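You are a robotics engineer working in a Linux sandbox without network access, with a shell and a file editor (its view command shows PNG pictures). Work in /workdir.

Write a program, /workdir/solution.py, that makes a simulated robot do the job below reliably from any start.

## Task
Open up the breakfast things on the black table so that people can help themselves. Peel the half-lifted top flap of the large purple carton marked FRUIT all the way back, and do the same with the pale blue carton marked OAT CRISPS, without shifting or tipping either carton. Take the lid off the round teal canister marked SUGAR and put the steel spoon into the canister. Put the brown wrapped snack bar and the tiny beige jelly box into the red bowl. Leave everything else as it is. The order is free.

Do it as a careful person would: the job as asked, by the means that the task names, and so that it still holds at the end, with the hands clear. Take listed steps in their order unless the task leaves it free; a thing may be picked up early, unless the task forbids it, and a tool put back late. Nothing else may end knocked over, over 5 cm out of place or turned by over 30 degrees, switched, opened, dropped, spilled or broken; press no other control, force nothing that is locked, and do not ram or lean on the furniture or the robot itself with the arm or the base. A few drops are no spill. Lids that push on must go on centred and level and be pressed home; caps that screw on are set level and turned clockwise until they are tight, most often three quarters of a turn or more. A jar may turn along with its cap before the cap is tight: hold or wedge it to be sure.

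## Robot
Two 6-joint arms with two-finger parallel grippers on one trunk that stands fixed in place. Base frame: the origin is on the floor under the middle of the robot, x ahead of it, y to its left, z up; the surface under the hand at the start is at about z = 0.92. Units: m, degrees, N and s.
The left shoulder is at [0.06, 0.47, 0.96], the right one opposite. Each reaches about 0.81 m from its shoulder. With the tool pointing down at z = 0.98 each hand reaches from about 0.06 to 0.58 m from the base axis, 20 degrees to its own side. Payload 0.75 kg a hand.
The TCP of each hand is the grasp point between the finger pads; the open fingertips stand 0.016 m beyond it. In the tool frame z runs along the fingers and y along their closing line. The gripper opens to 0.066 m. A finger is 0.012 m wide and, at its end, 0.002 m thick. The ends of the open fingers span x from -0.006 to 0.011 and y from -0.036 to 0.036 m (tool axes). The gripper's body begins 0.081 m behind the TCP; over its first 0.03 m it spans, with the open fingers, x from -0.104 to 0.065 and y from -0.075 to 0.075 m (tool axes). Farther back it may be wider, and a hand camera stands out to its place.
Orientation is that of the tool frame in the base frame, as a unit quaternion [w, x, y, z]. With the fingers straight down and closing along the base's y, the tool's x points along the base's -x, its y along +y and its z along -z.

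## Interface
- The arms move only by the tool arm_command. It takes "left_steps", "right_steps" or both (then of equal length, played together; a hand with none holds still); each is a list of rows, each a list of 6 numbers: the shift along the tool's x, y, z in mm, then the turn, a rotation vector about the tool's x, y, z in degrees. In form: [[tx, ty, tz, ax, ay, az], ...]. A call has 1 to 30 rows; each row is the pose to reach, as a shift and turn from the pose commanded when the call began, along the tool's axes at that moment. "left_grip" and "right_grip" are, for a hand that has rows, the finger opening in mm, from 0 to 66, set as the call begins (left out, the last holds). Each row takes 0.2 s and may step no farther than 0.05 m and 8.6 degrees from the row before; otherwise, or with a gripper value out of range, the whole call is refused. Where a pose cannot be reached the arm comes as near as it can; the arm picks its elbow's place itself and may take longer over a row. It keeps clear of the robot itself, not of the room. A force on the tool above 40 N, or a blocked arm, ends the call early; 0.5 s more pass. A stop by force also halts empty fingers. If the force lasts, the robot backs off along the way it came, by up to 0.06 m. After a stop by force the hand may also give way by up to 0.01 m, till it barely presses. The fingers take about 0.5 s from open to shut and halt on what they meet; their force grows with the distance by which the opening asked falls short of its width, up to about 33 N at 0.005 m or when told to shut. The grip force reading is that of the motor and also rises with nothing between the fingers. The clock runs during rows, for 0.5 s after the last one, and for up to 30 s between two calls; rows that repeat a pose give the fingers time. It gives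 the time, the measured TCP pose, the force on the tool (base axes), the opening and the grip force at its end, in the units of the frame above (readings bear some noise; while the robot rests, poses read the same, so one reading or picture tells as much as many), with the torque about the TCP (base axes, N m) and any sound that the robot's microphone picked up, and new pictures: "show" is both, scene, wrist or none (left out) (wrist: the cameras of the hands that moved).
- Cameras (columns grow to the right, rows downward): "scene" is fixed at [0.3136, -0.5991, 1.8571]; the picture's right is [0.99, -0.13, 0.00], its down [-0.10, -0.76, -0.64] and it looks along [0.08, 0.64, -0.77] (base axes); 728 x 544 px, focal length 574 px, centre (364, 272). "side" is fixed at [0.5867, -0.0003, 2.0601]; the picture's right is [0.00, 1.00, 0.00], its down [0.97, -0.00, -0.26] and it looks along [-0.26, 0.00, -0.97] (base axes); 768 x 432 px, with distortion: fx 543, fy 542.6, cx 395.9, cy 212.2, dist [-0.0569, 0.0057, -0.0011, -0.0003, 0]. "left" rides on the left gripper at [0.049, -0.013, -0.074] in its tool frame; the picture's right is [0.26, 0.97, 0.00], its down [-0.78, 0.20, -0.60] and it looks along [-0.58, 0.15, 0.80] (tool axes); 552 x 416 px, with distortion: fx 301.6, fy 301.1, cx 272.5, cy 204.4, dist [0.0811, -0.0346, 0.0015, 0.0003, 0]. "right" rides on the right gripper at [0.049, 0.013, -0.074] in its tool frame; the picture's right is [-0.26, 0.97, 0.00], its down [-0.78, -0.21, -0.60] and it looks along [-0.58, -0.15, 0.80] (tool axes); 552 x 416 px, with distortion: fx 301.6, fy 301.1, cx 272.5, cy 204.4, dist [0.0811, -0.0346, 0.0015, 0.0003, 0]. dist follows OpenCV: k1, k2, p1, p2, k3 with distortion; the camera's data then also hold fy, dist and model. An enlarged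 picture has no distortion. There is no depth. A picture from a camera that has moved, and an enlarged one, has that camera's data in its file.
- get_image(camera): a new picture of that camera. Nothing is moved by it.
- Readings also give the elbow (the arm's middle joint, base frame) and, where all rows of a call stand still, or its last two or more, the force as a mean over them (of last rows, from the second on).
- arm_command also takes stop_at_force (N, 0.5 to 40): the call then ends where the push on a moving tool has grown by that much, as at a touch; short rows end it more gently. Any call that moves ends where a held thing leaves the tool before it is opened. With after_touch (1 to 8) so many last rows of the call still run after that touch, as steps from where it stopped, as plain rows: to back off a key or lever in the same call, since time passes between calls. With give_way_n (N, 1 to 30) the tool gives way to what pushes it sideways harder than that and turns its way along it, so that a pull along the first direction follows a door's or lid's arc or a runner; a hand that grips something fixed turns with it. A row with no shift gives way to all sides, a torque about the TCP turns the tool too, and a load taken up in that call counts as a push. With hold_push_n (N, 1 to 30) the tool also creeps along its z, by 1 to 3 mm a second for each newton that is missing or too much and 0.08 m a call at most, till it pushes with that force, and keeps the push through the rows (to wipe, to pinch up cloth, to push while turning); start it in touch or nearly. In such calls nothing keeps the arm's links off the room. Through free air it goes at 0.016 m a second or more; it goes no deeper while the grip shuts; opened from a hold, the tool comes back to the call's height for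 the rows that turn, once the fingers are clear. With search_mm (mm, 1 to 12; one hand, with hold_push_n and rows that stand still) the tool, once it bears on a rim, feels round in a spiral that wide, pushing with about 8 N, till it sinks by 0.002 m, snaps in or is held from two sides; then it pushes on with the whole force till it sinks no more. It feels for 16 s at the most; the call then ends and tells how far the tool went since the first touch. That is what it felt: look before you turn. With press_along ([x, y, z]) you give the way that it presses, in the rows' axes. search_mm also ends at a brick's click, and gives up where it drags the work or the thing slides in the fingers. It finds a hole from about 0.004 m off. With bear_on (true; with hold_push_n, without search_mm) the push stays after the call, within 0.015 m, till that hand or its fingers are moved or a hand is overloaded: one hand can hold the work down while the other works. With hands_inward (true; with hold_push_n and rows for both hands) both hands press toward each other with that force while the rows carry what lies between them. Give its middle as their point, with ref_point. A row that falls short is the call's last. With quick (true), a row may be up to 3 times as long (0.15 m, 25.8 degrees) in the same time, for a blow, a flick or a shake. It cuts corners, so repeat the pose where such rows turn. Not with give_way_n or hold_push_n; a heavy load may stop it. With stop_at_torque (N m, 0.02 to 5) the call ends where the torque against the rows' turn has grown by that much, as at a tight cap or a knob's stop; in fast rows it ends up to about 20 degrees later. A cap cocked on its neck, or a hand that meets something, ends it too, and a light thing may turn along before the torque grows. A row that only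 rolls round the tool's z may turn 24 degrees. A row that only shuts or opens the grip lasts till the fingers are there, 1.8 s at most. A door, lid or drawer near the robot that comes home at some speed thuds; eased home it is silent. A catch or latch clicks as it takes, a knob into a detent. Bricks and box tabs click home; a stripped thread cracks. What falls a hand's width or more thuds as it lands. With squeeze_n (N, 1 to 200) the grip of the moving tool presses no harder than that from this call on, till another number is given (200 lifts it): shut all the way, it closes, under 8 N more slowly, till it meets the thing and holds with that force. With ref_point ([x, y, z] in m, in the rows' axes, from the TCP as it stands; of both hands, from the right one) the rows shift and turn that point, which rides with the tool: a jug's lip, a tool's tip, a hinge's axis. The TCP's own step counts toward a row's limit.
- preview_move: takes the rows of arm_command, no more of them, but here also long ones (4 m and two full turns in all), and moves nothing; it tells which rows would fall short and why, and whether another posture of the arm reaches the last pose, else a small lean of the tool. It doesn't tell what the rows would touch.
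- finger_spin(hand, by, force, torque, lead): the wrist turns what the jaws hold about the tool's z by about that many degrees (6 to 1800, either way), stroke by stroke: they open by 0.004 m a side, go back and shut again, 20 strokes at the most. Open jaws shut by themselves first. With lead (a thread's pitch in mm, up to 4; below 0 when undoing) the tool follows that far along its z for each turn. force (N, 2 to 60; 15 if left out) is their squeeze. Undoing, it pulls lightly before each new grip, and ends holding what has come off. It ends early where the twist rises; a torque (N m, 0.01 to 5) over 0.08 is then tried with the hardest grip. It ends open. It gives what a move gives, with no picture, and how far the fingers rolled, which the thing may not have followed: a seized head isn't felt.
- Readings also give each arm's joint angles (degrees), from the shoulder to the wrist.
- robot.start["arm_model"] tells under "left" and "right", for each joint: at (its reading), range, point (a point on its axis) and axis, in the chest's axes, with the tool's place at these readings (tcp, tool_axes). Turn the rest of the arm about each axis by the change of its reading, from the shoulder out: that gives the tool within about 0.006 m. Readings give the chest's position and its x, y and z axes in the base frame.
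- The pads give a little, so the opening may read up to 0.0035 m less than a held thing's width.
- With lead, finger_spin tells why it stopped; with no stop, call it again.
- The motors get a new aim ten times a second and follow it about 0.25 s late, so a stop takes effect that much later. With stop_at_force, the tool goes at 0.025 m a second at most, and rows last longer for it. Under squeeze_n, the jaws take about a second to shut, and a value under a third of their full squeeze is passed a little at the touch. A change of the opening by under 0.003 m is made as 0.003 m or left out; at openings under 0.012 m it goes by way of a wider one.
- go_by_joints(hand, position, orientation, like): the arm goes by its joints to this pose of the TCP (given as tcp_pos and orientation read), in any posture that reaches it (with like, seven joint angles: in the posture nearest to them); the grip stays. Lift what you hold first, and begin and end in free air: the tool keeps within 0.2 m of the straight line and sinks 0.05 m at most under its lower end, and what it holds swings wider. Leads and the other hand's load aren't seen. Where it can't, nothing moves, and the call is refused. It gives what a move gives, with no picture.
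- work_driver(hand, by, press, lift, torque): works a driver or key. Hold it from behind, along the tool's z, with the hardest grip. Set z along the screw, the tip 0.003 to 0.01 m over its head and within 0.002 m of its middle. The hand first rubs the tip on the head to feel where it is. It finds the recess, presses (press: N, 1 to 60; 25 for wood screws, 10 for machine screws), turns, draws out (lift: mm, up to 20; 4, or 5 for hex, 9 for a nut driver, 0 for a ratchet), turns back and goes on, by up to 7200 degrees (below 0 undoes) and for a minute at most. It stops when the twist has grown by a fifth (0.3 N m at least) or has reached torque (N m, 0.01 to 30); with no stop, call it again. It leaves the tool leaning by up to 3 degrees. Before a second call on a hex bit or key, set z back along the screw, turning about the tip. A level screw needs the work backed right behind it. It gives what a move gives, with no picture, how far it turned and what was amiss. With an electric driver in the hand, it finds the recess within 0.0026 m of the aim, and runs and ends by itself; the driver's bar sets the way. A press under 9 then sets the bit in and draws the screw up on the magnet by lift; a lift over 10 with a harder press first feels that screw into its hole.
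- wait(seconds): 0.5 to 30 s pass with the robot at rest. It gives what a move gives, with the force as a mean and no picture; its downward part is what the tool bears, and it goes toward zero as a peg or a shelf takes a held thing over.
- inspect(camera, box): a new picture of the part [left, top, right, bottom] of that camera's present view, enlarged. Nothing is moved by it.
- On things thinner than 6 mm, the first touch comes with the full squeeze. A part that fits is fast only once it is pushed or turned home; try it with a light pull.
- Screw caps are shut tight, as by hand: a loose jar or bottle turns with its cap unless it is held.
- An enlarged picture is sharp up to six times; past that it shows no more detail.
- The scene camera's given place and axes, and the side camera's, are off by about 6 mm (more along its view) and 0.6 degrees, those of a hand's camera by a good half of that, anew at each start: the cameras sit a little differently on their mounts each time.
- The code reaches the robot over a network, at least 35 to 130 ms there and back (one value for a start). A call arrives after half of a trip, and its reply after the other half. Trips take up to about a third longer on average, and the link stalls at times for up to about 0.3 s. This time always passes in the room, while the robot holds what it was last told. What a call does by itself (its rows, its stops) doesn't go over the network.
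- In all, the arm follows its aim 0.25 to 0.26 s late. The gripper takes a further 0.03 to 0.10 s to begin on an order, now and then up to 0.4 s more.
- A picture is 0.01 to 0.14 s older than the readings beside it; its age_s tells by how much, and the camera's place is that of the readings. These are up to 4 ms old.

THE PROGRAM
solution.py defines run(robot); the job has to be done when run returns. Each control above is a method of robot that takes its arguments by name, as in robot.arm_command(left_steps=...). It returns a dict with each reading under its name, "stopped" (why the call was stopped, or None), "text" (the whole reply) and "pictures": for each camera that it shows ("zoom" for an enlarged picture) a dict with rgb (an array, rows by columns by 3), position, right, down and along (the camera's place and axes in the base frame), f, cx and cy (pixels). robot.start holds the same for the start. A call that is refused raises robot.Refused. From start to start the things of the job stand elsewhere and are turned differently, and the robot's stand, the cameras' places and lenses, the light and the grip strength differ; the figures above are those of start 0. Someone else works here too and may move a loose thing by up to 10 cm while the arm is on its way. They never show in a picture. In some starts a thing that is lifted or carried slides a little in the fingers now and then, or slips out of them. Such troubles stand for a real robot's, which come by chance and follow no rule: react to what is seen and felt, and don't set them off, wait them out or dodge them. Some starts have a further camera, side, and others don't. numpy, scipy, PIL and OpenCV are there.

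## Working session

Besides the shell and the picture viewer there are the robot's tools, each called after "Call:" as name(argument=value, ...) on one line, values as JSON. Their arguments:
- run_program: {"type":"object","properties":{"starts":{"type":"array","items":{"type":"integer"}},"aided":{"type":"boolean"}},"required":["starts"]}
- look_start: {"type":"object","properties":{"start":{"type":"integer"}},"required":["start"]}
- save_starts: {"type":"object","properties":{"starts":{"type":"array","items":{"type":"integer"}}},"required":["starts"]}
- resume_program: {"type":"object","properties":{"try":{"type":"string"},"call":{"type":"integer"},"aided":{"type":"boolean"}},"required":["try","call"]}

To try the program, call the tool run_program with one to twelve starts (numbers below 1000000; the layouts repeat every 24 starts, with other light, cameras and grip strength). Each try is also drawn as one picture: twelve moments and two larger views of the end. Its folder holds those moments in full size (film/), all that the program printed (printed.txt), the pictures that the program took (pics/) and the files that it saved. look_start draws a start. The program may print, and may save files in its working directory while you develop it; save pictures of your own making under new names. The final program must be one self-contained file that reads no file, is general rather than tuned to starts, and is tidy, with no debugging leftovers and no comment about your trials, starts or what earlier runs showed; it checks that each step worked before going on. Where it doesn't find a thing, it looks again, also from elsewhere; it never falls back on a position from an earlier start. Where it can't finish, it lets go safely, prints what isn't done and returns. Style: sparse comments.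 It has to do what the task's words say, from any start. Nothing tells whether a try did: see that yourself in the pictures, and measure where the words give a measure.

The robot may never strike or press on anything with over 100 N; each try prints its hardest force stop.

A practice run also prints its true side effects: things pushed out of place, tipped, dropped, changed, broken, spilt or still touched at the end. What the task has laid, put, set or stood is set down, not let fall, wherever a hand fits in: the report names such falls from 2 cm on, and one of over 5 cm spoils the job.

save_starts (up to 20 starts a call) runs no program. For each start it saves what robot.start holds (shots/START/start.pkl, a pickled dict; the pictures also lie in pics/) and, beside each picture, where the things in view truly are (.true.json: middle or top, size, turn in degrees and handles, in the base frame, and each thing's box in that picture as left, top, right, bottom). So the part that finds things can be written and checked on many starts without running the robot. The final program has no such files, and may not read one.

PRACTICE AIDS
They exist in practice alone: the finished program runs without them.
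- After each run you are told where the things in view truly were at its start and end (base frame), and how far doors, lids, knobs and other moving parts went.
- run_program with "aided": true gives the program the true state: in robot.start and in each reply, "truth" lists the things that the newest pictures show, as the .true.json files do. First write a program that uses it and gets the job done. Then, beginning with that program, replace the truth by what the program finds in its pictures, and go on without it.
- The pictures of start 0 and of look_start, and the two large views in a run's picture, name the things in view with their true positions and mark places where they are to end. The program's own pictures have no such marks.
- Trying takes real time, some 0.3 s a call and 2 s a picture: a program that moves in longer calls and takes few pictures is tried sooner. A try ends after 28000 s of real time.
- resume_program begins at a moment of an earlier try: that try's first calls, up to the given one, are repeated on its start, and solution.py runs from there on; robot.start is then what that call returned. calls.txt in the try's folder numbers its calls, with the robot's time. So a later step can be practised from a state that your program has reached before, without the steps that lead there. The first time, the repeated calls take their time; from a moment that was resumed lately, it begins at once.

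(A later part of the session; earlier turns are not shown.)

View /workdir/runs/035_start121/film.png

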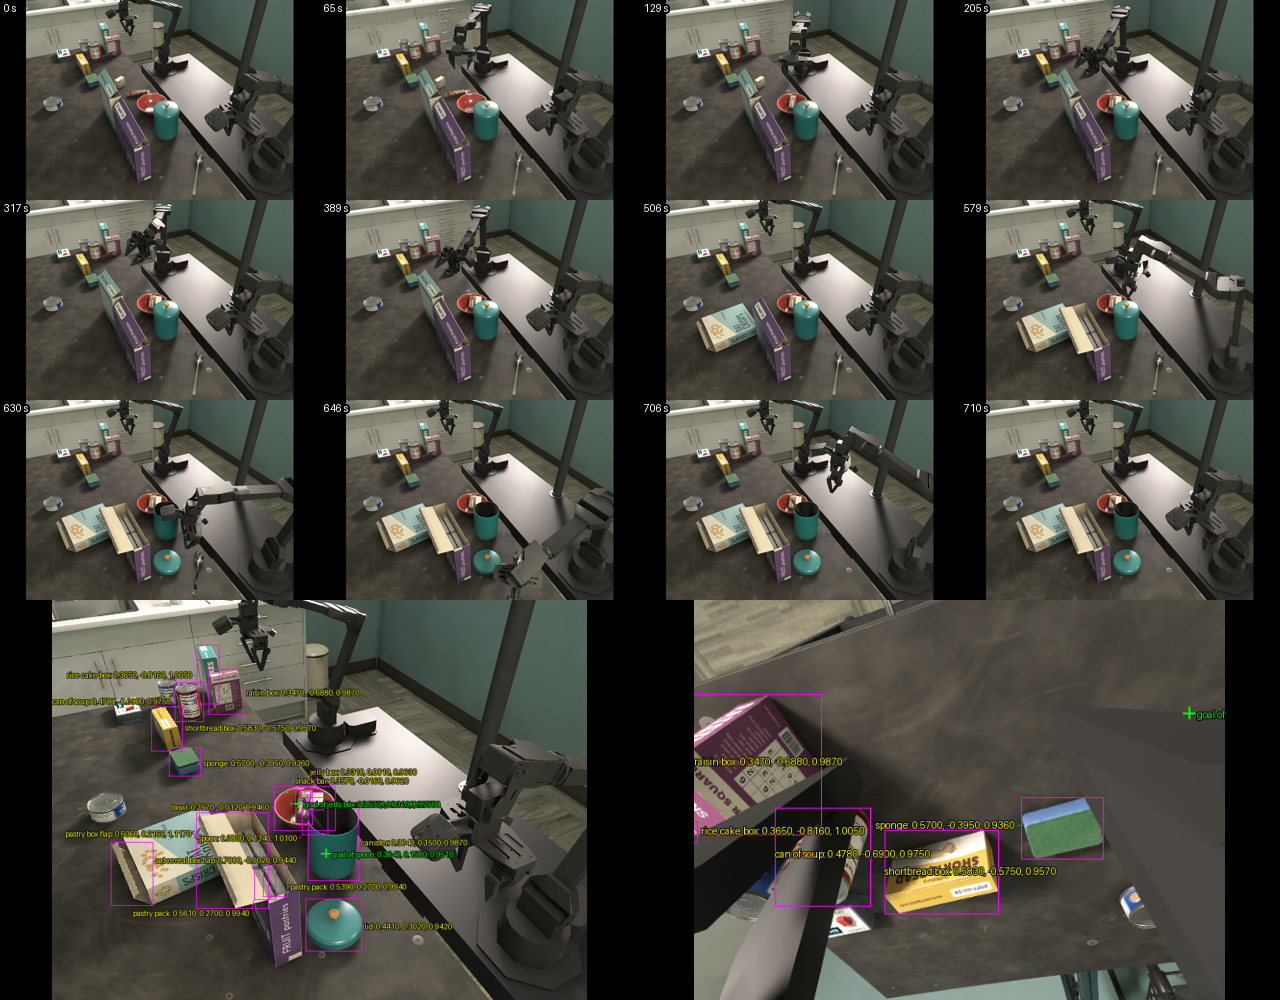

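```bash
cd /workdir && cat src/a_head.py src/b_things.py src/e_kinematics.py src/f_arm.py
```

```text
"""Open two cartons and the sugar canister, put the spoon in it, fill the red bowl."""
from copy import copy
from dataclasses import dataclass, replace
from itertools import product

import cv2
import numpy as np
from scipy import ndimage
from scipy.spatial.transform import Rotation

DEG = np.pi / 180
UP = np.array([0, 0, 1.0])
TABLE = 0.92
WORK_AREA = np.array([[0.24, -0.56], [0.78, 0.52]])


# ---------------------------------------------------------------- geometry

def rot(axis, angle):
    c, s = np.cos(angle), np.sin(angle)
    i, j = (axis + 1) % 3, (axis + 2) % 3
    m = np.eye(3)
    m[i, i], m[i, j], m[j, i], m[j, j] = c, -s, s, c
    return m


def turn(vector):
    return Rotation.from_rotvec(vector).as_matrix()


def turn_vector(matrix):
    return Rotation.from_matrix(matrix).as_rotvec()


def norm(v):
    return np.linalg.norm(v, axis=-1)


def wrap(angle, period=2 * np.pi):
    return (angle + period / 2) % period - period / 2


def lathe(profile, n=32):
    a = np.linspace(0, 2 * np.pi, n, endpoint=False)
    return np.vstack([np.c_[r * np.cos(a), r * np.sin(a), np.full(n, z)] for r, z in profile])


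def block(dx, dy, dz):
    return np.array(list(product((-dx / 2, dx / 2), (-dy / 2, dy / 2), (0, dz))))


def line_gap(points, corners):
    """Distance from each point to a line through these corners."""
    start, along = corners[:-1], np.diff(corners, axis=0)
    offset = points[:, None] - start
    share = np.clip((offset * along).sum(2) / (along ** 2).sum(1), 0, 1)
    return norm(offset - share[..., None] * along).min(1)


def in_work_area(pos, margin=0.0):
    return ((pos[..., :2] > WORK_AREA[0] - margin) & (pos[..., :2] < WORK_AREA[1] + margin)).all(-1)


def table_grid(cell, margin):
    (x0, y0), (x1, y1) = WORK_AREA + [[-margin], [margin]]
    y, x = np.meshgrid(np.arange(y0, y1, cell), np.arange(x0, x1, cell))
    return np.stack([x, y, np.full_like(x, TABLE)], -1)


def climb(score, start, steps, levels=5):
    """Pattern search for a maximum."""
    x, steps = np.array(start, float), np.diag(steps)
    best = score(x)
    for _ in range(levels):
        for _ in range(20):
            before = best
            for step in (*steps, *-steps):
                value = score(x + step)
                if value > best:
                    x, best = x + step, value
            if best == before:
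                break
        steps = steps / 2
    return x, best


def cheapest(options, extra):
    """Of (cost, item) pairs the item, or None, for which cost + extra(item) is least, and that sum."""
    best, total = None, np.inf
    for cost, item in sorted(options, key=lambda option: option[0]):
        if cost >= total:
            break
        cost += extra(item)
        if cost < total:
            best, total = item, cost
    return best, total


def squeeze_cost(gap, least, plenty=0.025):
    return np.inf if gap < least else max(0, plenty - gap) * 30


# ---------------------------------------------------------------- the things

CARTONS = ('fruit', 'oat')
SIZES = {'fruit': (0.053, 0.235, 0.191), 'oat': (0.049, 0.186, 0.198), 'bar': (0.125, 0.034, 0.021),
         'jelly': (0.054, 0.029, 0.050), 'spoon': (0.189, 0.039, 0.018)}
FLAP_AJAR, FLAP_OPEN = 40 * DEG, 170 * DEG
# Round things as radius against height; the spoon as height and half width along its length.
PROFILES = {'canister': np.array([(0, 0), (0.053, 0), (0.053, 0.135)]),
            'lid': np.array([(0.0555, 0), (0.0555, 0.015), (0.048, 0.0205), (0.025, 0.025), (0, 0.0265)]),
            'bowl': np.array([(0, 0), (0.03, 0), (0.042, 0.005), (0.0585, 0.02), (0.0685, 0.04), (0.0755, 0.047), (0.0755, 0.05)])}
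KNOB = np.array([(0.005, 0.032), (0.0105, 0.037), (0.0105, 0.041), (0.008, 0.044)])
LID_SEAT = 0.121
SPOON = np.array([(-0.094, 0.002, 0.0055), (-0.07, 0.003, 0.0055), (-0.026, 0.008, 0.004), (0.025, 0.016, 0.0025)])
SHAPES = {name: lathe(profile) for name, profile in PROFILES.items()}
SHAPES.update(
    knob=lathe(KNOB, 16), rim=lathe([(0.0517, 0.135)]),
    belly=lathe(PROFILES['bowl'][:-2]), lip=lathe(PROFILES['bowl'][-2:]),
    scoop=lathe([(1, 0.012), (0.5, 0.002)], 16) * [0.031, 0.0195, 1] + [0.0635, 0, 0],
    stem=np.array([(x, side * half, z) for x, z, half in SPOON for side in (-1, 1)]),
    bar=np.vstack([block(0.084, 0.024, 0.021), block(0.09, 0.034, 0.011) + UP * 0.005, block(0.125, 0.03, 0) + UP * 0.0105]))
COLOUR = {'bowl': 'red', 'canister': 'teal', 'fruit': 'purple', 'oat': 'pale blue', 'lid': 'teal',
          'bar': 'brown', 'jelly': 'beige', 'spoon': 'steel'}


@dataclass
class Thing:
    """A thing with the middle of its foot at pos. A carton's flap is hinged along its +x side."""
    name: str
    pos: np.ndarray
    yaw: float = 0.0
    size: tuple = ()
    flap: float = FLAP_AJAR
    covered: bool = True
    with_spoon: bool = False
    inside: str = ''
    quality: float = 0.0
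    seen: float = 0.0

    def world(self, points):
        return np.asarray(points) @ rot(2, self.yaw).T + self.pos

    def local(self, points):
        return (points - self.pos) @ rot(2, self.yaw)

    def shifted(self, change):
        x, y, yaw, flap = change
        return replace(self, pos=self.pos + [x, y, 0], yaw=self.yaw + yaw, flap=self.flap + flap)

    def near(self, other):
        return norm(self.pos - other.pos) < 0.012 and abs(wrap(self.yaw - other.yaw)) < 10 * DEG and self.size == other.size

    def flap_section(self):
        """Hinge, free edge and edge of the tuck tab, as x and z."""
        width, _, height = self.size
        angles = self.flap - np.array([0, 105 * DEG])
        parts = np.c_[-np.cos(angles), np.sin(angles)] * [[width], [0.0135]]
        return np.cumsum([(width / 2 - 0.0005, height), *parts], axis=0)

    def shells(self):
        """Convex pieces that together give the thing's outline."""
        if self.name in CARTONS:
            halves = self.size[1] / 2 - np.array([0.001, 0.001, 0.007])
            flap = [(x, side * half, z) for (x, z), half in zip(self.flap_section(), halves) for side in (-1, 1)]
            return [block(*self.size), np.array(flap)]
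        if self.name == 'jelly':
            return [block(*self.size)]
        if self.name == 'canister' and self.covered:
            return [SHAPES['canister'], SHAPES['lid'] + UP * LID_SEAT]
        pieces = {'bowl': ('belly', 'lip'), 'spoon': ('scoop', 'stem')}
        return [SHAPES[piece] for piece in pieces.get(self.name, [self.name])]

    def details(self, eye):
        """Outlines that show inside the thing's own from this point of its frame."""
        if self.name in CARTONS and eye[0] < -0.06:
            return [block(*self.size)[:4]]
        if self.name == 'canister':
            return [SHAPES['knob'] + UP * LID_SEAT if self.covered else SHAPES['rim']]
        return [SHAPES['knob']] * (self.name == 'lid')

    def outline(self):
        return self.world(np.vstack(self.shells()))

    def patches(self):
        """Convex patches of colour as (points, colour, weight); a weight of -1 cuts a hole."""
        colour = COLOUR[self.name]
        if self.name == 'spoon':
            return [(self.world(shell), colour, weight) for shell, weight in zip(self.shells(), (1, 2))]
        if self.name in CARTONS and self.flap > 2 * FLAP_AJAR:
            body = self.world(block(*self.size))
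            return [(body, colour, 1), (body[1::2], colour, -1)]
        patches = [(self.outline(), colour, 1)]
        if self.name == 'canister' and not self.covered:
            patches.append((self.world(SHAPES['rim']), colour, -1))
        if self.name == 'lid':
            patches.append((self.world(SHAPES['knob']), 'brown', 3))
        return patches

    def gap(self, points):
        """Distance from each point to the thing."""
        x, y, z = self.local(points).T
        if self.name in PROFILES:
            section = np.c_[np.hypot(x, y), z]
            gap = line_gap(section, PROFILES[self.name]) - 0.002
            if self.with_spoon:
                gap = np.minimum(gap, line_gap(section, np.array([(0, 0.17), (0.06, 0.17), (0.04, 0.135)])) - 0.02)
            if self.name == 'canister' and self.covered:
                gap = np.minimum(gap, replace(self, name='lid', pos=self.pos + UP * LID_SEAT).gap(points))
            return np.minimum(gap, norm(section - [0, 0.036]) - 0.011) if self.name == 'lid' else gap
        beyond = np.c_[abs(x), abs(y), z] - np.multiply(self.size, [0.5, 0.5, 1])
        gap = norm(np.maximum(beyond, 0)) + np.minimum(beyond.max(1), 0)
        if self.name in CARTONS:
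            gap = np.minimum(gap, np.hypot(line_gap(np.c_[x, z], self.flap_section()), np.maximum(beyond[:, 1], 0)))
        return gap


# ---------------------------------------------------------------- the arms

UPPER_ARM, FOREARM, HAND = 0.3059, 0.300, 0.1998
JOINT_RANGE = np.array([[-170, -85, 22, -160, 14, -168], [170, 77, 150, 160, 121, 168]]) * DEG
WIDE, TIP_X, TIP_Z = 0.066, 0.0032, 0.016


def pointing(azimuth, pitch, roll=0.0):
    """Tool axes that point along an azimuth and below the level by a pitch."""
    return rot(2, azimuth) @ rot(1, np.pi / 2 + pitch) @ rot(2, roll)


def poses_between(start, end, steps):
    spin = turn_vector(end[1] @ start[1].T)
    return [(start[0] + share * (end[0] - start[0]), turn(share * spin) @ start[1]) for share in np.linspace(0, 1, steps + 1)]


def forward(shoulder, q):
    """TCP, tool axes, elbow and wrist at these joint angles."""
    upper, fore = rot(2, q[0]) @ rot(1, q[1]), rot(2, q[0]) @ rot(1, q[1] + q[2])
    axes = fore @ rot(2, q[3]) @ rot(1, q[4]) @ rot(2, q[5])
    elbow = shoulder + UPPER_ARM * upper[:, 2]
    wrist = elbow + FOREARM * fore[:, 2]
    return wrist + HAND * axes[:, 2], axes, elbow, wrist


def inverse(shoulder, pos, axes):
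    v = pos - HAND * axes[:, 2] - shoulder
    bend = np.arccos(np.clip((v @ v - UPPER_ARM ** 2 - FOREARM ** 2) / (2 * UPPER_ARM * FOREARM), -1, 1))
    waist = np.arctan2(v[1], v[0])
    lean = np.arctan2(norm(v[:2]), v[2]) - np.arctan2(FOREARM * np.sin(bend), UPPER_ARM + FOREARM * np.cos(bend))
    m = (rot(2, waist) @ rot(1, lean + bend)).T @ axes
    return np.array([waist, lean, bend, np.arctan2(m[1, 2], m[0, 2]), np.arccos(np.clip(m[2, 2], -1, 1)),
                     np.arctan2(m[2, 1], -m[2, 0])])


def finger(opening, side, depths=np.arange(7) * 0.012):
    """Points along the four long edges of one finger, in the tool frame, by their depth behind its tip."""
    return np.array([[TIP_X + sign * (0.0048 + flare * d), side * (opening / 2 + y + splay * d), TIP_Z - d]
                     for d in depths for sign in (-1, 1) for flare, y, splay in ((0.348, 0, 0.094), (0.21, 0.0027, 0.41))])


def hand_balls(opening):
    """The gripper as rows of x, y, z and radius in the tool frame."""
    fingers = np.vstack([finger(opening, -1), finger(opening, 1)])
    body = [[0, y, -0.085, 0.026] for y in (-0.055, -0.028, 0, 0.028, 0.055)]
    body += [[0.053, y, -0.084, 0.018] for y in (-0.015, 0.015)]
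    body += [[0.035, 0, -0.105, 0.022], [-0.008, 0, -0.118, 0.035], [-0.05, 0, -0.125, 0.02],
             [-0.088, 0, -0.118, 0.034], [0, 0, -0.16, 0.032], [0, 0, -0.2, 0.038]]
    return np.vstack([np.c_[fingers, np.zeros(len(fingers))], body])


class Setback(Exception):
    """A step did not go as planned and has to be begun again."""


class Impasse(Setback):
    """A step cannot be done as things stand."""


class FixedCamera:
    spread = np.r_[[0.6 * DEG] * 3, [0.008] * 3]
    drift = np.zeros(6)

    def __init__(self, name):
        self.name, self.error = name, np.zeros(6)

    def reading(self, view):
        return view.origin, view.axes

    def place(self, reading, error):
        return reading[0] + error[3:], reading[1] @ turn(error[:3]).T


class Arm:
    """An arm with its camera. Its error is six joint offsets, a shift of the hand, and a turn and a shift of the lens."""
    spread = np.r_[np.array([1, 0.5, 0.5, 3, 2, 2.5]) * DEG, 0.003, 0.004, 0.003, [0.35 * DEG] * 3, [0.0008] * 3]
    drift = np.r_[np.array([0.05, 0.05, 0.07, 0.1, 0.1, 0.1]) * DEG, [0.0004] * 3, np.zeros(6)]

    def __init__(self, robot, name, things):
        start = robot.start
        self.robot, self.name, self.things = robot, name, things
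        self.shoulder = np.add(start['chest position'], start['arm_model'][name]['point'][1])
        self.side = np.sign(self.shoulder[1])
        self.error, self.load = np.zeros(15), None
        self.note(start)
        self.home, self.aim, self.bias = self.read, self.read, np.zeros(6)
        pos, axes = forward(self.shoulder, self.read)[:2]
        view = View(start['pictures'][name])
        self.lens, self.lens_axes = (view.origin - pos) @ axes, view.axes @ axes
        view.origin, view.axes = self.lens, self.lens_axes
        for side in (-1, 1):
            view.hidden |= view.region(finger(WIDE, side), 0.003)
        self.window = view

    def note(self, reply):
        w, *xyz = reply[f'{self.name}_orientation']
        self.read = inverse(self.shoulder, np.array(reply[f'{self.name}_tcp_pos']), Rotation.from_quat([*xyz, w]).as_matrix())
        self.opening, self.push = reply[f'{self.name}_opening'], reply[f'{self.name}_force'][2]

    def base(self, error=None):
        error = self.error if error is None else error
        return error[6:9] + forward(self.shoulder, self.home)[0] - forward(0, self.home + error[:6])[0]

    @property
    def joints(self):
        return self.read + self.error[:6]

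    @property
    def pose(self):
        return forward(self.base(), self.joints)[:2]

    def reading(self, view):
        axes = view.axes.T @ self.lens_axes
        return inverse(self.shoulder, view.origin - axes @ self.lens, axes)

    def place(self, reading, error):
        pos, axes = forward(self.base(error), reading + error[:6])[:2]
        axes = axes @ turn(error[9:12])
        return pos + axes @ (self.lens + error[12:]), self.lens_axes @ axes.T

    def find_lens(self, views):
        """Find where the camera sits on the hand from the edges of the open fingers."""
        view, tone = self.window, np.mean([each.tone for each in views], axis=0)
        lines = []
        for side in (-1, 1):
            corners = finger(WIDE, side, (0, 0.032, 0.045))
            lines += [np.linspace(corners[a], corners[b], 14)[1:-1] for a, b in ((8, 0), (0, 2), (3, 7))]
        points = np.vstack(lines)
        along = np.repeat([np.subtract(*view.project(line[[0, -1]])) for line in lines], 12, axis=0)
        across = along[:, ::-1] * [1, -1] / norm(along)[:, None]
        for step, blur in ((0.0015, 2.5), (0.0002, 0.7)):
            soft = cv2.GaussianBlur(tone, (0, 0), blur)
            shifts = self.error[12:] + step * np.array(list(product(range(-7, 8), repeat=3)))
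            pixels = view.project(points - shifts[:, None])
            slope = norm(view.sample(soft, pixels + across * (blur + 0.5)) - view.sample(soft, pixels - across * (blur + 0.5)))
            self.error[12:] = shifts[np.sqrt(slope).mean(1).argmax()]

    def balls(self, q, hand=None, base=None):
        """Centres and radii of balls that fill the arm, its hand and its load."""
        hand = self.hand() if hand is None else hand
        base = self.base() if base is None else base
        pos, axes, elbow, wrist = forward(base, q)
        share = np.arange(1, 9)[:, None] / 8
        links = np.vstack([base + share * (elbow - base), elbow + share * (wrist - elbow)])
        return np.vstack([hand[:, :3] @ axes.T + pos, links]), np.r_[hand[:, 3], np.full(len(links), 0.04)]

    def hand(self):
        load = [] if self.load is None else [np.c_[self.load, np.zeros(len(self.load))]]
        return np.vstack([hand_balls(self.opening), *load])

    def solve(self, pos, axes):
        """Joint angles for this pose, or None if it is out of reach."""
        q = inverse(self.base(), pos, axes)
        read = q - self.error[:6]
        return q if ((read > JOINT_RANGE[0]) & (read < JOINT_RANGE[1])).all() else None

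    def clearance(self, path, hand=None, touch=()):
        """The least gap along a path of joint angles. Fingers and load may touch the things named, or the table."""
        if any(q is None for q in path):
            return -1.0
        hand, base = self.hand() if hand is None else hand, self.base()
        points, radii = (np.concatenate(part) for part in zip(*(self.balls(q, hand, base) for q in path)))
        near = points[:, 2] < TABLE + 0.36
        points, radii = points[near], radii[near]
        x, y, z = points.T
        gaps = {name: thing.gap(points) for name, thing in self.things.items()}
        gaps.update(table=np.where(x > 0.2, z - TABLE, 1), clutter=np.maximum(y - WORK_AREA[0, 1], z - TABLE - 0.17))
        return min((gap - radii)[(radii > 0) | (name not in touch)].min(initial=0.08) for name, gap in gaps.items())

    def room(self, poses, hand=None, touch=()):
        return self.clearance([self.solve(*pose) for pose in poses], hand, touch)

    def sight(self, pos, axes, points, skip):
        """The share of the points that the camera would see from this pose, past the open fingers and the things."""
        local = (points - pos) @ axes
        seen = (self.window.sample(self.window.hidden, self.window.project(local), 1)[0] < 0.5) & (self.window.depth(local) > 0.05)
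        rays = np.linspace(points, pos + axes @ self.lens, 16)[1:].reshape(-1, 3)
        for name, thing in self.things.items():
            if name not in skip:
                seen &= (thing.gap(rays) > 0.004).reshape(15, -1).all(0)
        return seen.mean()

    def vantage(self, points, choices, skip=(), ranges=(0.22, 0.29, 0.36)):
        """The posture with the best view of the points, among choices of tool axes that are given with a cost."""
        middle, options = (points.min(0) + points.max(0)) / 2, []
        for (cost, axes), distance, slant in product(choices, ranges, (0.25, 0.45)):
            pos = middle - axes @ (self.lens + distance * np.array([-slant, 0.1 * self.side, 1]) / np.hypot(1, slant))
            q = self.solve(pos, axes)
            if q is not None:
                options.append((cost + distance + 0.03 * norm(q - self.joints), (pos, axes)))
        pose, _ = cheapest(options, lambda pose: 2 - 2 * self.sight(*pose, points, skip) if self.room([pose]) > 0.03 else np.inf)
        if pose is None:
            raise Setback(f'no place to look from for the {self.name} arm')
        return self.solve(*pose)

    def bearing(self, point):
        return np.arctan2(*(point - self.shoulder)[1::-1])

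    def lag(self, way):
        """How far the command must lead each joint to turn it this way. The shoulder's friction grows with its load."""
        pos, _, elbow, wrist = forward(0, self.read)
        lever = norm((0.36 * elbow + 0.43 * wrist + 0.21 * pos)[:2])
        return self.bias + (0.17 - np.array([0.3, 0.4 + 5 * lever, 1.05, 0.35, 0.4, 0.3]) * (way < 0)) * DEG

    def play(self, path, rest=1, grip=None, **options):
        """One call through these joint angles, after rows that take up the joints' play. Returns why it was stopped."""
        start, way = self.read, path[-1] - self.joints
        lead = np.clip(self.aim - start, self.lag(-1) - 0.4 * DEG, self.lag(1) + 0.4 * DEG)
        lead = np.where(abs(way) > 0.25 * DEG, self.lag(way), lead)
        aims = [*np.linspace(self.aim, start + lead, int(abs(start + lead - self.aim).max() / (1.5 * DEG) + 1.6))[1:],
                *(q - self.error[:6] + lead for q in path)]
        pos0, axes0 = forward(0, self.aim)[:2]
        rows = [np.r_[(pos - pos0) @ axes0 * 1000, turn_vector(axes0.T @ axes) / DEG].tolist()
                for pos, axes, *_ in (forward(0, aim) for aim in aims)]
        options[f'{self.name}_steps'] = rows + rows[-1:] * rest
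        if grip is not None:
            options[f'{self.name}_grip'] = float(np.clip(grip, 0, WIDE) * 1000)
        reply = self.robot.arm_command(**options)
        self.note(reply)
        if reply['stopped'] or 'commanded pose' in reply['text'] or abs(aims[-1] - self.read).max() > 10 * DEG:
            self.aim = self.read
        else:
            self.aim, moved = aims[-1], self.read - start
            self.bias += 0.35 * np.clip(self.aim - self.read - self.lag(moved), -DEG, DEG) * (abs(moved) > 0.3 * DEG)
        return reply['stopped']

    def move(self, path, **options):
        stopped = self.play(path, **options)
        if stopped:
            raise Setback(f'the {self.name} arm {stopped}')

    def sweep(self, between, stride, **options):
        """Follow between(share), which leads from the present joint angles to the goal, in rows of a safe length."""
        for _ in range(8):
            way = between()
            poses = [forward(0, way(share)) for share in np.linspace(0, 1, 25)]
            rows = int(24 * max(max(norm(a[0] - b[0]) / stride, norm(turn_vector(a[1].T @ b[1])) / (6.8 * DEG))
                                for a, b in zip(poses, poses[1:]))) + 1
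            self.move([way(k / rows) for k in range(1, min(rows, 17) + 1)], **options)
            if rows <= 17:
                return

    def swing(self, goal, **options):
        def between():
            start = self.joints
            return lambda share: start + share * (goal - start)
        self.sweep(between, 0.045 if self.load is None else 0.03, **options)

    def line(self, goal, goal_axes=None, stride=0.025, **options):
        goal_axes = self.pose[1] if goal_axes is None else goal_axes

        def between():
            (pos, axes), base = self.pose, self.base()
            spin = turn_vector(goal_axes @ axes.T)
            return lambda share: inverse(base, pos + share * (goal - pos), turn(share * spin) @ axes)
        if min(between()(share)[4] for share in np.linspace(0.1, 1, 10)) < 6 * DEG:
            raise Setback(f'the {self.name} wrist would pass its dead point')
        self.sweep(between, stride, **options)

    def glide(self, start, end, step, lag=1.0):
        """Go from pose to pose in short calls, which make up for the joints' lag. Returns the way left if held back."""
        length = norm(end[0] - start[0])
        along = (end[0] - start[0]) / max(length, 1e-9)
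        for pose in poses_between(start, end, int(length / step) + 1)[1:]:
            before = self.pose[0]
            self.line(*pose, stride=step * 0.6)
            if (pose[0] - self.pose[0]) @ along > lag and (self.pose[0] - before) @ along < 0.0012:
                return norm(end[0] - self.pose[0])
        return 0.0

    def settle(self, pose, within):
        target = pose[0]
        for _ in range(3):
            if norm(self.pose[0] - pose[0]) > within:
                self.line(target, pose[1])
                target = target + (pose[0] - self.pose[0]) * 0.6

    def sink(self, height):
        """Go on down to this height of the TCP, unless the fingers land on something first."""
        for step in (0.001, 0.003, 0.003):
            pos = self.pose[0]
            if pos[2] < height + 0.001:
                return
            self.line(np.r_[pos[:2], height - step])
            if (step > 0.001 or self.push > 10.5) and self.pose[0][2] > pos[2] - 0.0005:
                return

    def nod(self, drop):
        """Lower the fingers by the wrist alone, which has the least play."""
        pos, axes = self.pose
        side = np.cross(UP, axes[:, 2])
        nodded = turn(side / norm(side) ** 2 * drop / HAND) @ axes
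        self.move([inverse(self.base(), pos + HAND * (nodded - axes)[:, 2], nodded)])

    def grip(self, opening, force=200):
        """Set the fingers. A thing that shifts between them may end the call, so it is repeated."""
        for _ in range(3):
            if not self.play([self.joints], rest=4, grip=opening, squeeze_n=force):
                return

    def withdraw(self):
        pos, axes = self.pose
        moves = [(UP - axes[:, 2]) * 0.036, UP * 0.01 - axes[:, 2] * 0.055, UP * 0.06, UP * 0.03]
        ways = [poses_between((pos, axes), (pos + move, axes), 3)[1:] for move in moves]
        gaps = [self.room(way) + self.room(way[-1:]) for way in ways]
        if self.room([(pos, axes)]) < 0.03 and max(gaps) > -1:
            self.line(*ways[np.argmax(gaps)][-1], stride=0.012)

    def raised(self, q):
        """Some postures above this one."""
        pos, axes = forward(self.base(), q)[:2]
        lifts = [(0, 0.06), (0, 0.13), (0.06, 0.06), (0.07, 0.16), (0.14, 0.12), (0.14, 0.24)]
        back = (self.shoulder - pos) * [1, 1, 0] / norm((self.shoulder - pos)[:2])
        found = [self.solve(pos + back * away + UP * rise, axes) for away, rise in lifts]
        return [each for each in found if each is not None]

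    def route(self, goal):
        """The postures on the shortest way to the goal that keeps clear of the things."""
        start, hand = self.joints, hand_balls(WIDE) if self.load is None else self.hand()
        high = [(start + goal) / 2 * [1, 0, 0, 0, 1, 1] + [0, lean, bend, 0, 0, 0] for lean, bend in ((-0.3, 1.2), (-0.1, 0.8))]
        routes = [[start, *first, *middle, *last, goal] for first in [[]] + [[q] for q in self.raised(start)]
                  for middle in [[]] + [[q] for q in high] for last in [[]] + [[q] for q in self.raised(goal)]]
        routes.sort(key=lambda route: sum(0.1 + norm(step * [3, 3, 2, 1, 1, 0.5]) for step in np.diff(route, axis=0)))
        needs = [min(0.035, self.clearance([q], hand) - 0.003) for q in (start, goal)]
        legs = {}

        def spare(a, b):
            key = a.tobytes() + b.tobytes()
            if key not in legs:
                need = min(needs[0] if a is start else 0.035, needs[1] if b is goal else 0.035)
                legs[key] = self.clearance(np.linspace(a, b, int(norm(b - a) / 0.06) + 3), hand) - need
            return legs[key]

        for slack in (0, 0.015):
            for route in routes:
                if all(spare(a, b) > -slack for a, b in zip(route, route[1:])):
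                    return route[1:]
        raise Setback(f'no clear way for the {self.name} arm')

    def travel(self, goal):
        """Go to a posture around the things. An empty hand opens on the way."""
        if goal is None:
            raise Setback(f'a pose is out of reach of the {self.name} arm')
        for q in self.route(goal):
            self.swing(q, grip=WIDE if self.load is None else None)
```

```bash
cd /workdir && cut -c1-170 runs/035_start121/calls.txt | sed -n 60,175p; ls runs/035_start121/pics | tr '\n' ' '
```

```text
60 80.8 s arm_command
61 81.8 s arm_command
62 83.1 s arm_command
63 84.6 s arm_command
64 85.8 s arm_command
65 87.1 s arm_command
66 88.4 s arm_command
67 89.6 s arm_command
68 90.9 s arm_command
69 94.1 s arm_command
70 95.8 s arm_command
71 97.4 s arm_command
72 99.1 s arm_command
73 103.4 s arm_command
74 103.5 s get_image
75 103.7 s get_image
76 103.8 s get_image
77 105.3 s arm_command
78 106.9 s arm_command
79 108.2 s arm_command
80 109.5 s arm_command
81 109.6 s get_image
82 109.8 s get_image
83 110.0 s get_image
84 111.6 s arm_command
85 112.8 s arm_command
86 114.1 s arm_command
87 115.5 s arm_command
88 116.8 s arm_command
89 118.5 s arm_command
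90 119.7 s arm_command
91 121.4 s arm_command
92 124.1 s arm_command
93 126.4 s arm_command
94 128.0 s arm_command
95 128.2 s get_image
96 128.3 s get_image
97 128.5 s get_image
98 129.1 s get_image
99 129.3 s get_image
100 132.6 s arm_command
101 132.8 s get_image
102 132.9 s get_image
103 133.1 s get_image
104 134.6 s arm_command
105 136.1 s arm_command
106 137.4 s arm_command
107 138.7 s arm_command
108 138.8 s get_image
109 139.0 s get_image
110 139.2 s get_image
111 140.6 s arm_command
112 141.9 s arm_command
113 143.1 s arm_command
114 144.7 s arm_command
115 146.0 s arm_command
116 147.3 s arm_command
117 148.6 s arm_command
118 149.9 s arm_command
119 151.1 s arm_command
120 154.8 s arm_command
121 156.4 s arm_command
122 158.1 s arm_command
123 159.8 s arm_command
124 163.3 s arm_command
125 163.4 s get_image
126 163.6 s get_image
127 163.8 s get_image
128 165.2 s arm_command
129 166.9 s arm_command
130 168.1 s arm_command
131 169.4 s arm_command
132 169.6 s get_image
133 169.8 s get_image
134 169.9 s get_image
135 171.6 s arm_command
136 172.9 s arm_command
137 174.2 s arm_command
138 175.6 s arm_command
139 177.1 s arm_command
140 178.4 s arm_command
141 179.9 s arm_command
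142 181.5 s arm_command
143 184.2 s arm_command
144 186.5 s arm_command
145 189.3 s arm_command
146 189.5 s get_image
147 189.7 s get_image
148 189.8 s get_image
149 190.5 s get_image
150 190.6 s get_image
151 194.0 s arm_command
152 194.1 s get_image
153 194.3 s get_image
154 194.4 s get_image
155 196.5 s arm_command
156 197.8 s arm_command
157 199.0 s arm_command
158 200.3 s arm_command
159 201.8 s arm_command
160 203.0 s arm_command
161 204.3 s arm_command
162 204.4 s get_image
163 204.6 s get_image
164 204.8 s get_image
165 206.8 s arm_command
166 208.3 s arm_command
167 209.5 s arm_command
168 211.0 s arm_command
169 212.5 s arm_command
170 213.9 s arm_command
171 215.6 s arm_command
172 217.0 s arm_command
173 218.3 s arm_command
174 219.8 s arm_command
175 221.2 s arm_command
000_left.json 000_left.png 000_right.json 000_right.png 000_scene.json 000_scene.png 000_side.json 000_side.png 001_scene.json 001_scene.png 002_side.json 002_side.png 004_left.json 004_left.png 007_left.json 007_left.png 009_left.json 009_left.png 013_right.json 013_right.png 016_right.json 016_right.png 018_right.json 018_right.png 019_scene.json 019_scene.png 020_side.json 020_side.png 022_right.json 022_right.png 023_scene.json 023_scene.png 024_side.json 024_side.png 030_right.json 030_right.png 031_scene.json 031_scene.png 032_side.json 032_side.png 053_right.json 053_right.png 054_scene.json 054_scene.png 055_side.json 055_side.png 059_right.json 059_right.png 060_scene.json 060_scene.png 061_side.json 061_side.png 067_right.json 067_right.png 068_scene.json 068_scene.png 069_side.json 069_side.png 088_right.json 088_right.png 089_scene.json 089_scene.png 090_side.json 090_side.png 096_right.json 096_right.png 097_scene.json 097_scene.png 098_side.json 098_side.png 112_right.json 112_right.png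 113_scene.json 113_scene.png 114_side.json 114_side.png 115_scene.json 115_scene.png 116_side.json 116_side.png 118_right.json 118_right.png 119_scene.json 119_scene.png 120_side.json 120_side.png 125_right.json 125_right.png 126_scene.json 126_scene.png 127_side.json 127_side.png 144_right.json 144_right.png 145_scene.json 145_scene.png 146_side.json 146_side.png 151_right.json 151_right.png 152_scene.json 152_scene.png 153_side.json 153_side.png 167_right.json 167_right.png 168_scene.json 168_scene.png 169_side.json 169_side.png 170_scene.json 170_scene.png 171_side.json 171_side.png 173_right.json 173_right.png 174_scene.json 174_scene.png 175_side.json 175_side.png 183_right.json 183_right.png 184_scene.json 184_scene.png 185_side.json 185_side.png 225_right.json 225_right.png 226_scene.json 226_scene.png 227_side.json 227_side.png 229_right.json 229_right.png 230_scene.json 230_scene.png 231_side.json 231_side.png 239_right.json 239_right.png 240_scene.json 240_scene.png 241_side.json 241_side.png 281_right.json 281_right.png 282_scene.json 282_scene.png 283_side.json 283_side.png 285_right.json 285_right.png 286_scene.json 286_scene.png 287_side.json 287_side.png 295_right.json 295_right.png 296_scene.json 296_scene.png 297_side.json 297_side.png 336_right.json 336_right.png 337_scene.json 337_scene.png 338_side.json 338_side.png 340_right.json 340_right.png 341_scene.json 341_scene.png 342_side.json 342_side.png 350_right.json 350_right.png 351_scene.json 351_scene.png 352_side.json 352_side.png 393_right.json 393_right.png 394_scene.json 394_scene.png 395_side.json 395_side.png 397_right.json 397_right.png 398_scene.json 398_scene.png 399_side.json 399_side.png 407_right.json 407_right.png 408_scene.json 408_scene.png 409_side.json 409_side.png 446_right.json 446_right.png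 447_scene.json 447_scene.png 448_side.json 448_side.png 451_scene.json 451_scene.png 452_side.json 452_side.png 455_left.json 455_left.png 456_scene.json 456_scene.png 457_side.json 457_side.png 465_left.json 465_left.png 466_scene.json 466_scene.png 467_side.json 467_side.png 507_left.json 507_left.png 508_scene.json 508_scene.png 509_side.json 509_side.png 510_scene.json 510_scene.png 511_side.json 511_side.png 513_left.json 513_left.png 514_scene.json 514_scene.png 515_side.json 515_side.png 520_left.json 520_left.png 521_scene.json 521_scene.png 522_side.json 522_side.png 553_left.json 553_left.png 554_scene.json 554_scene.png 555_side.json 555_side.png 556_scene.json 556_scene.png 557_side.json 557_side.png 559_left.json 559_left.png 560_scene.json 560_scene.png 561_side.json 561_side.png 563_left.json 563_left.png 564_scene.json 564_scene.png 565_side.json 565_side.png 570_left.json 570_left.png 571_scene.json 571_scene.png 572_side.json 572_side.png 584_scene.json 584_scene.png 585_side.json 585_side.png 589_left.json 589_left.png 590_scene.json 590_scene.png 591_side.json 591_side.png 606_left.json 606_left.png 607_scene.json 607_scene.png 608_side.json 608_side.png 619_left.json 619_left.png 620_scene.json 620_scene.png 621_side.json 621_side.png 623_scene.json 623_scene.png 624_side.json 624_side.png 625_scene.json 625_scene.png 626_side.json 626_side.png 
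```

```bash
cd /workdir && cat > dev/mont.py <<'EOF'
import sys, glob, cv2, numpy as np
run, cols, scale = sys.argv[1], int(sys.argv[2]), float(sys.argv[3])
ims = []
for n in sys.argv[4].split(','):
    p = glob.glob(f'/workdir/runs/{run}/pics/{int(n):03d}_*.png')[0]
    im = cv2.imread(p)
    im = cv2.resize(im, (int(552*scale), int(416*scale)), interpolation=cv2.INTER_AREA)
    cv2.putText(im, n, (4, 16), 0, 0.5, (0, 255, 255), 1)
    ims.append(im)
while len(ims) % cols: ims.append(np.zeros_like(ims[0]))
cv2.imwrite('/workdir/view/m.png', np.vstack([np.hstack(ims[i:i+cols]) for i in range(0, len(ims), cols)]))
EOF
python3 dev/mont.py 035_start121 4 0.7 173,183,225,227,229,239,281,283,285,295,336,338,340,350,393,395,397,407,446,448
```

```text
(no output)
```

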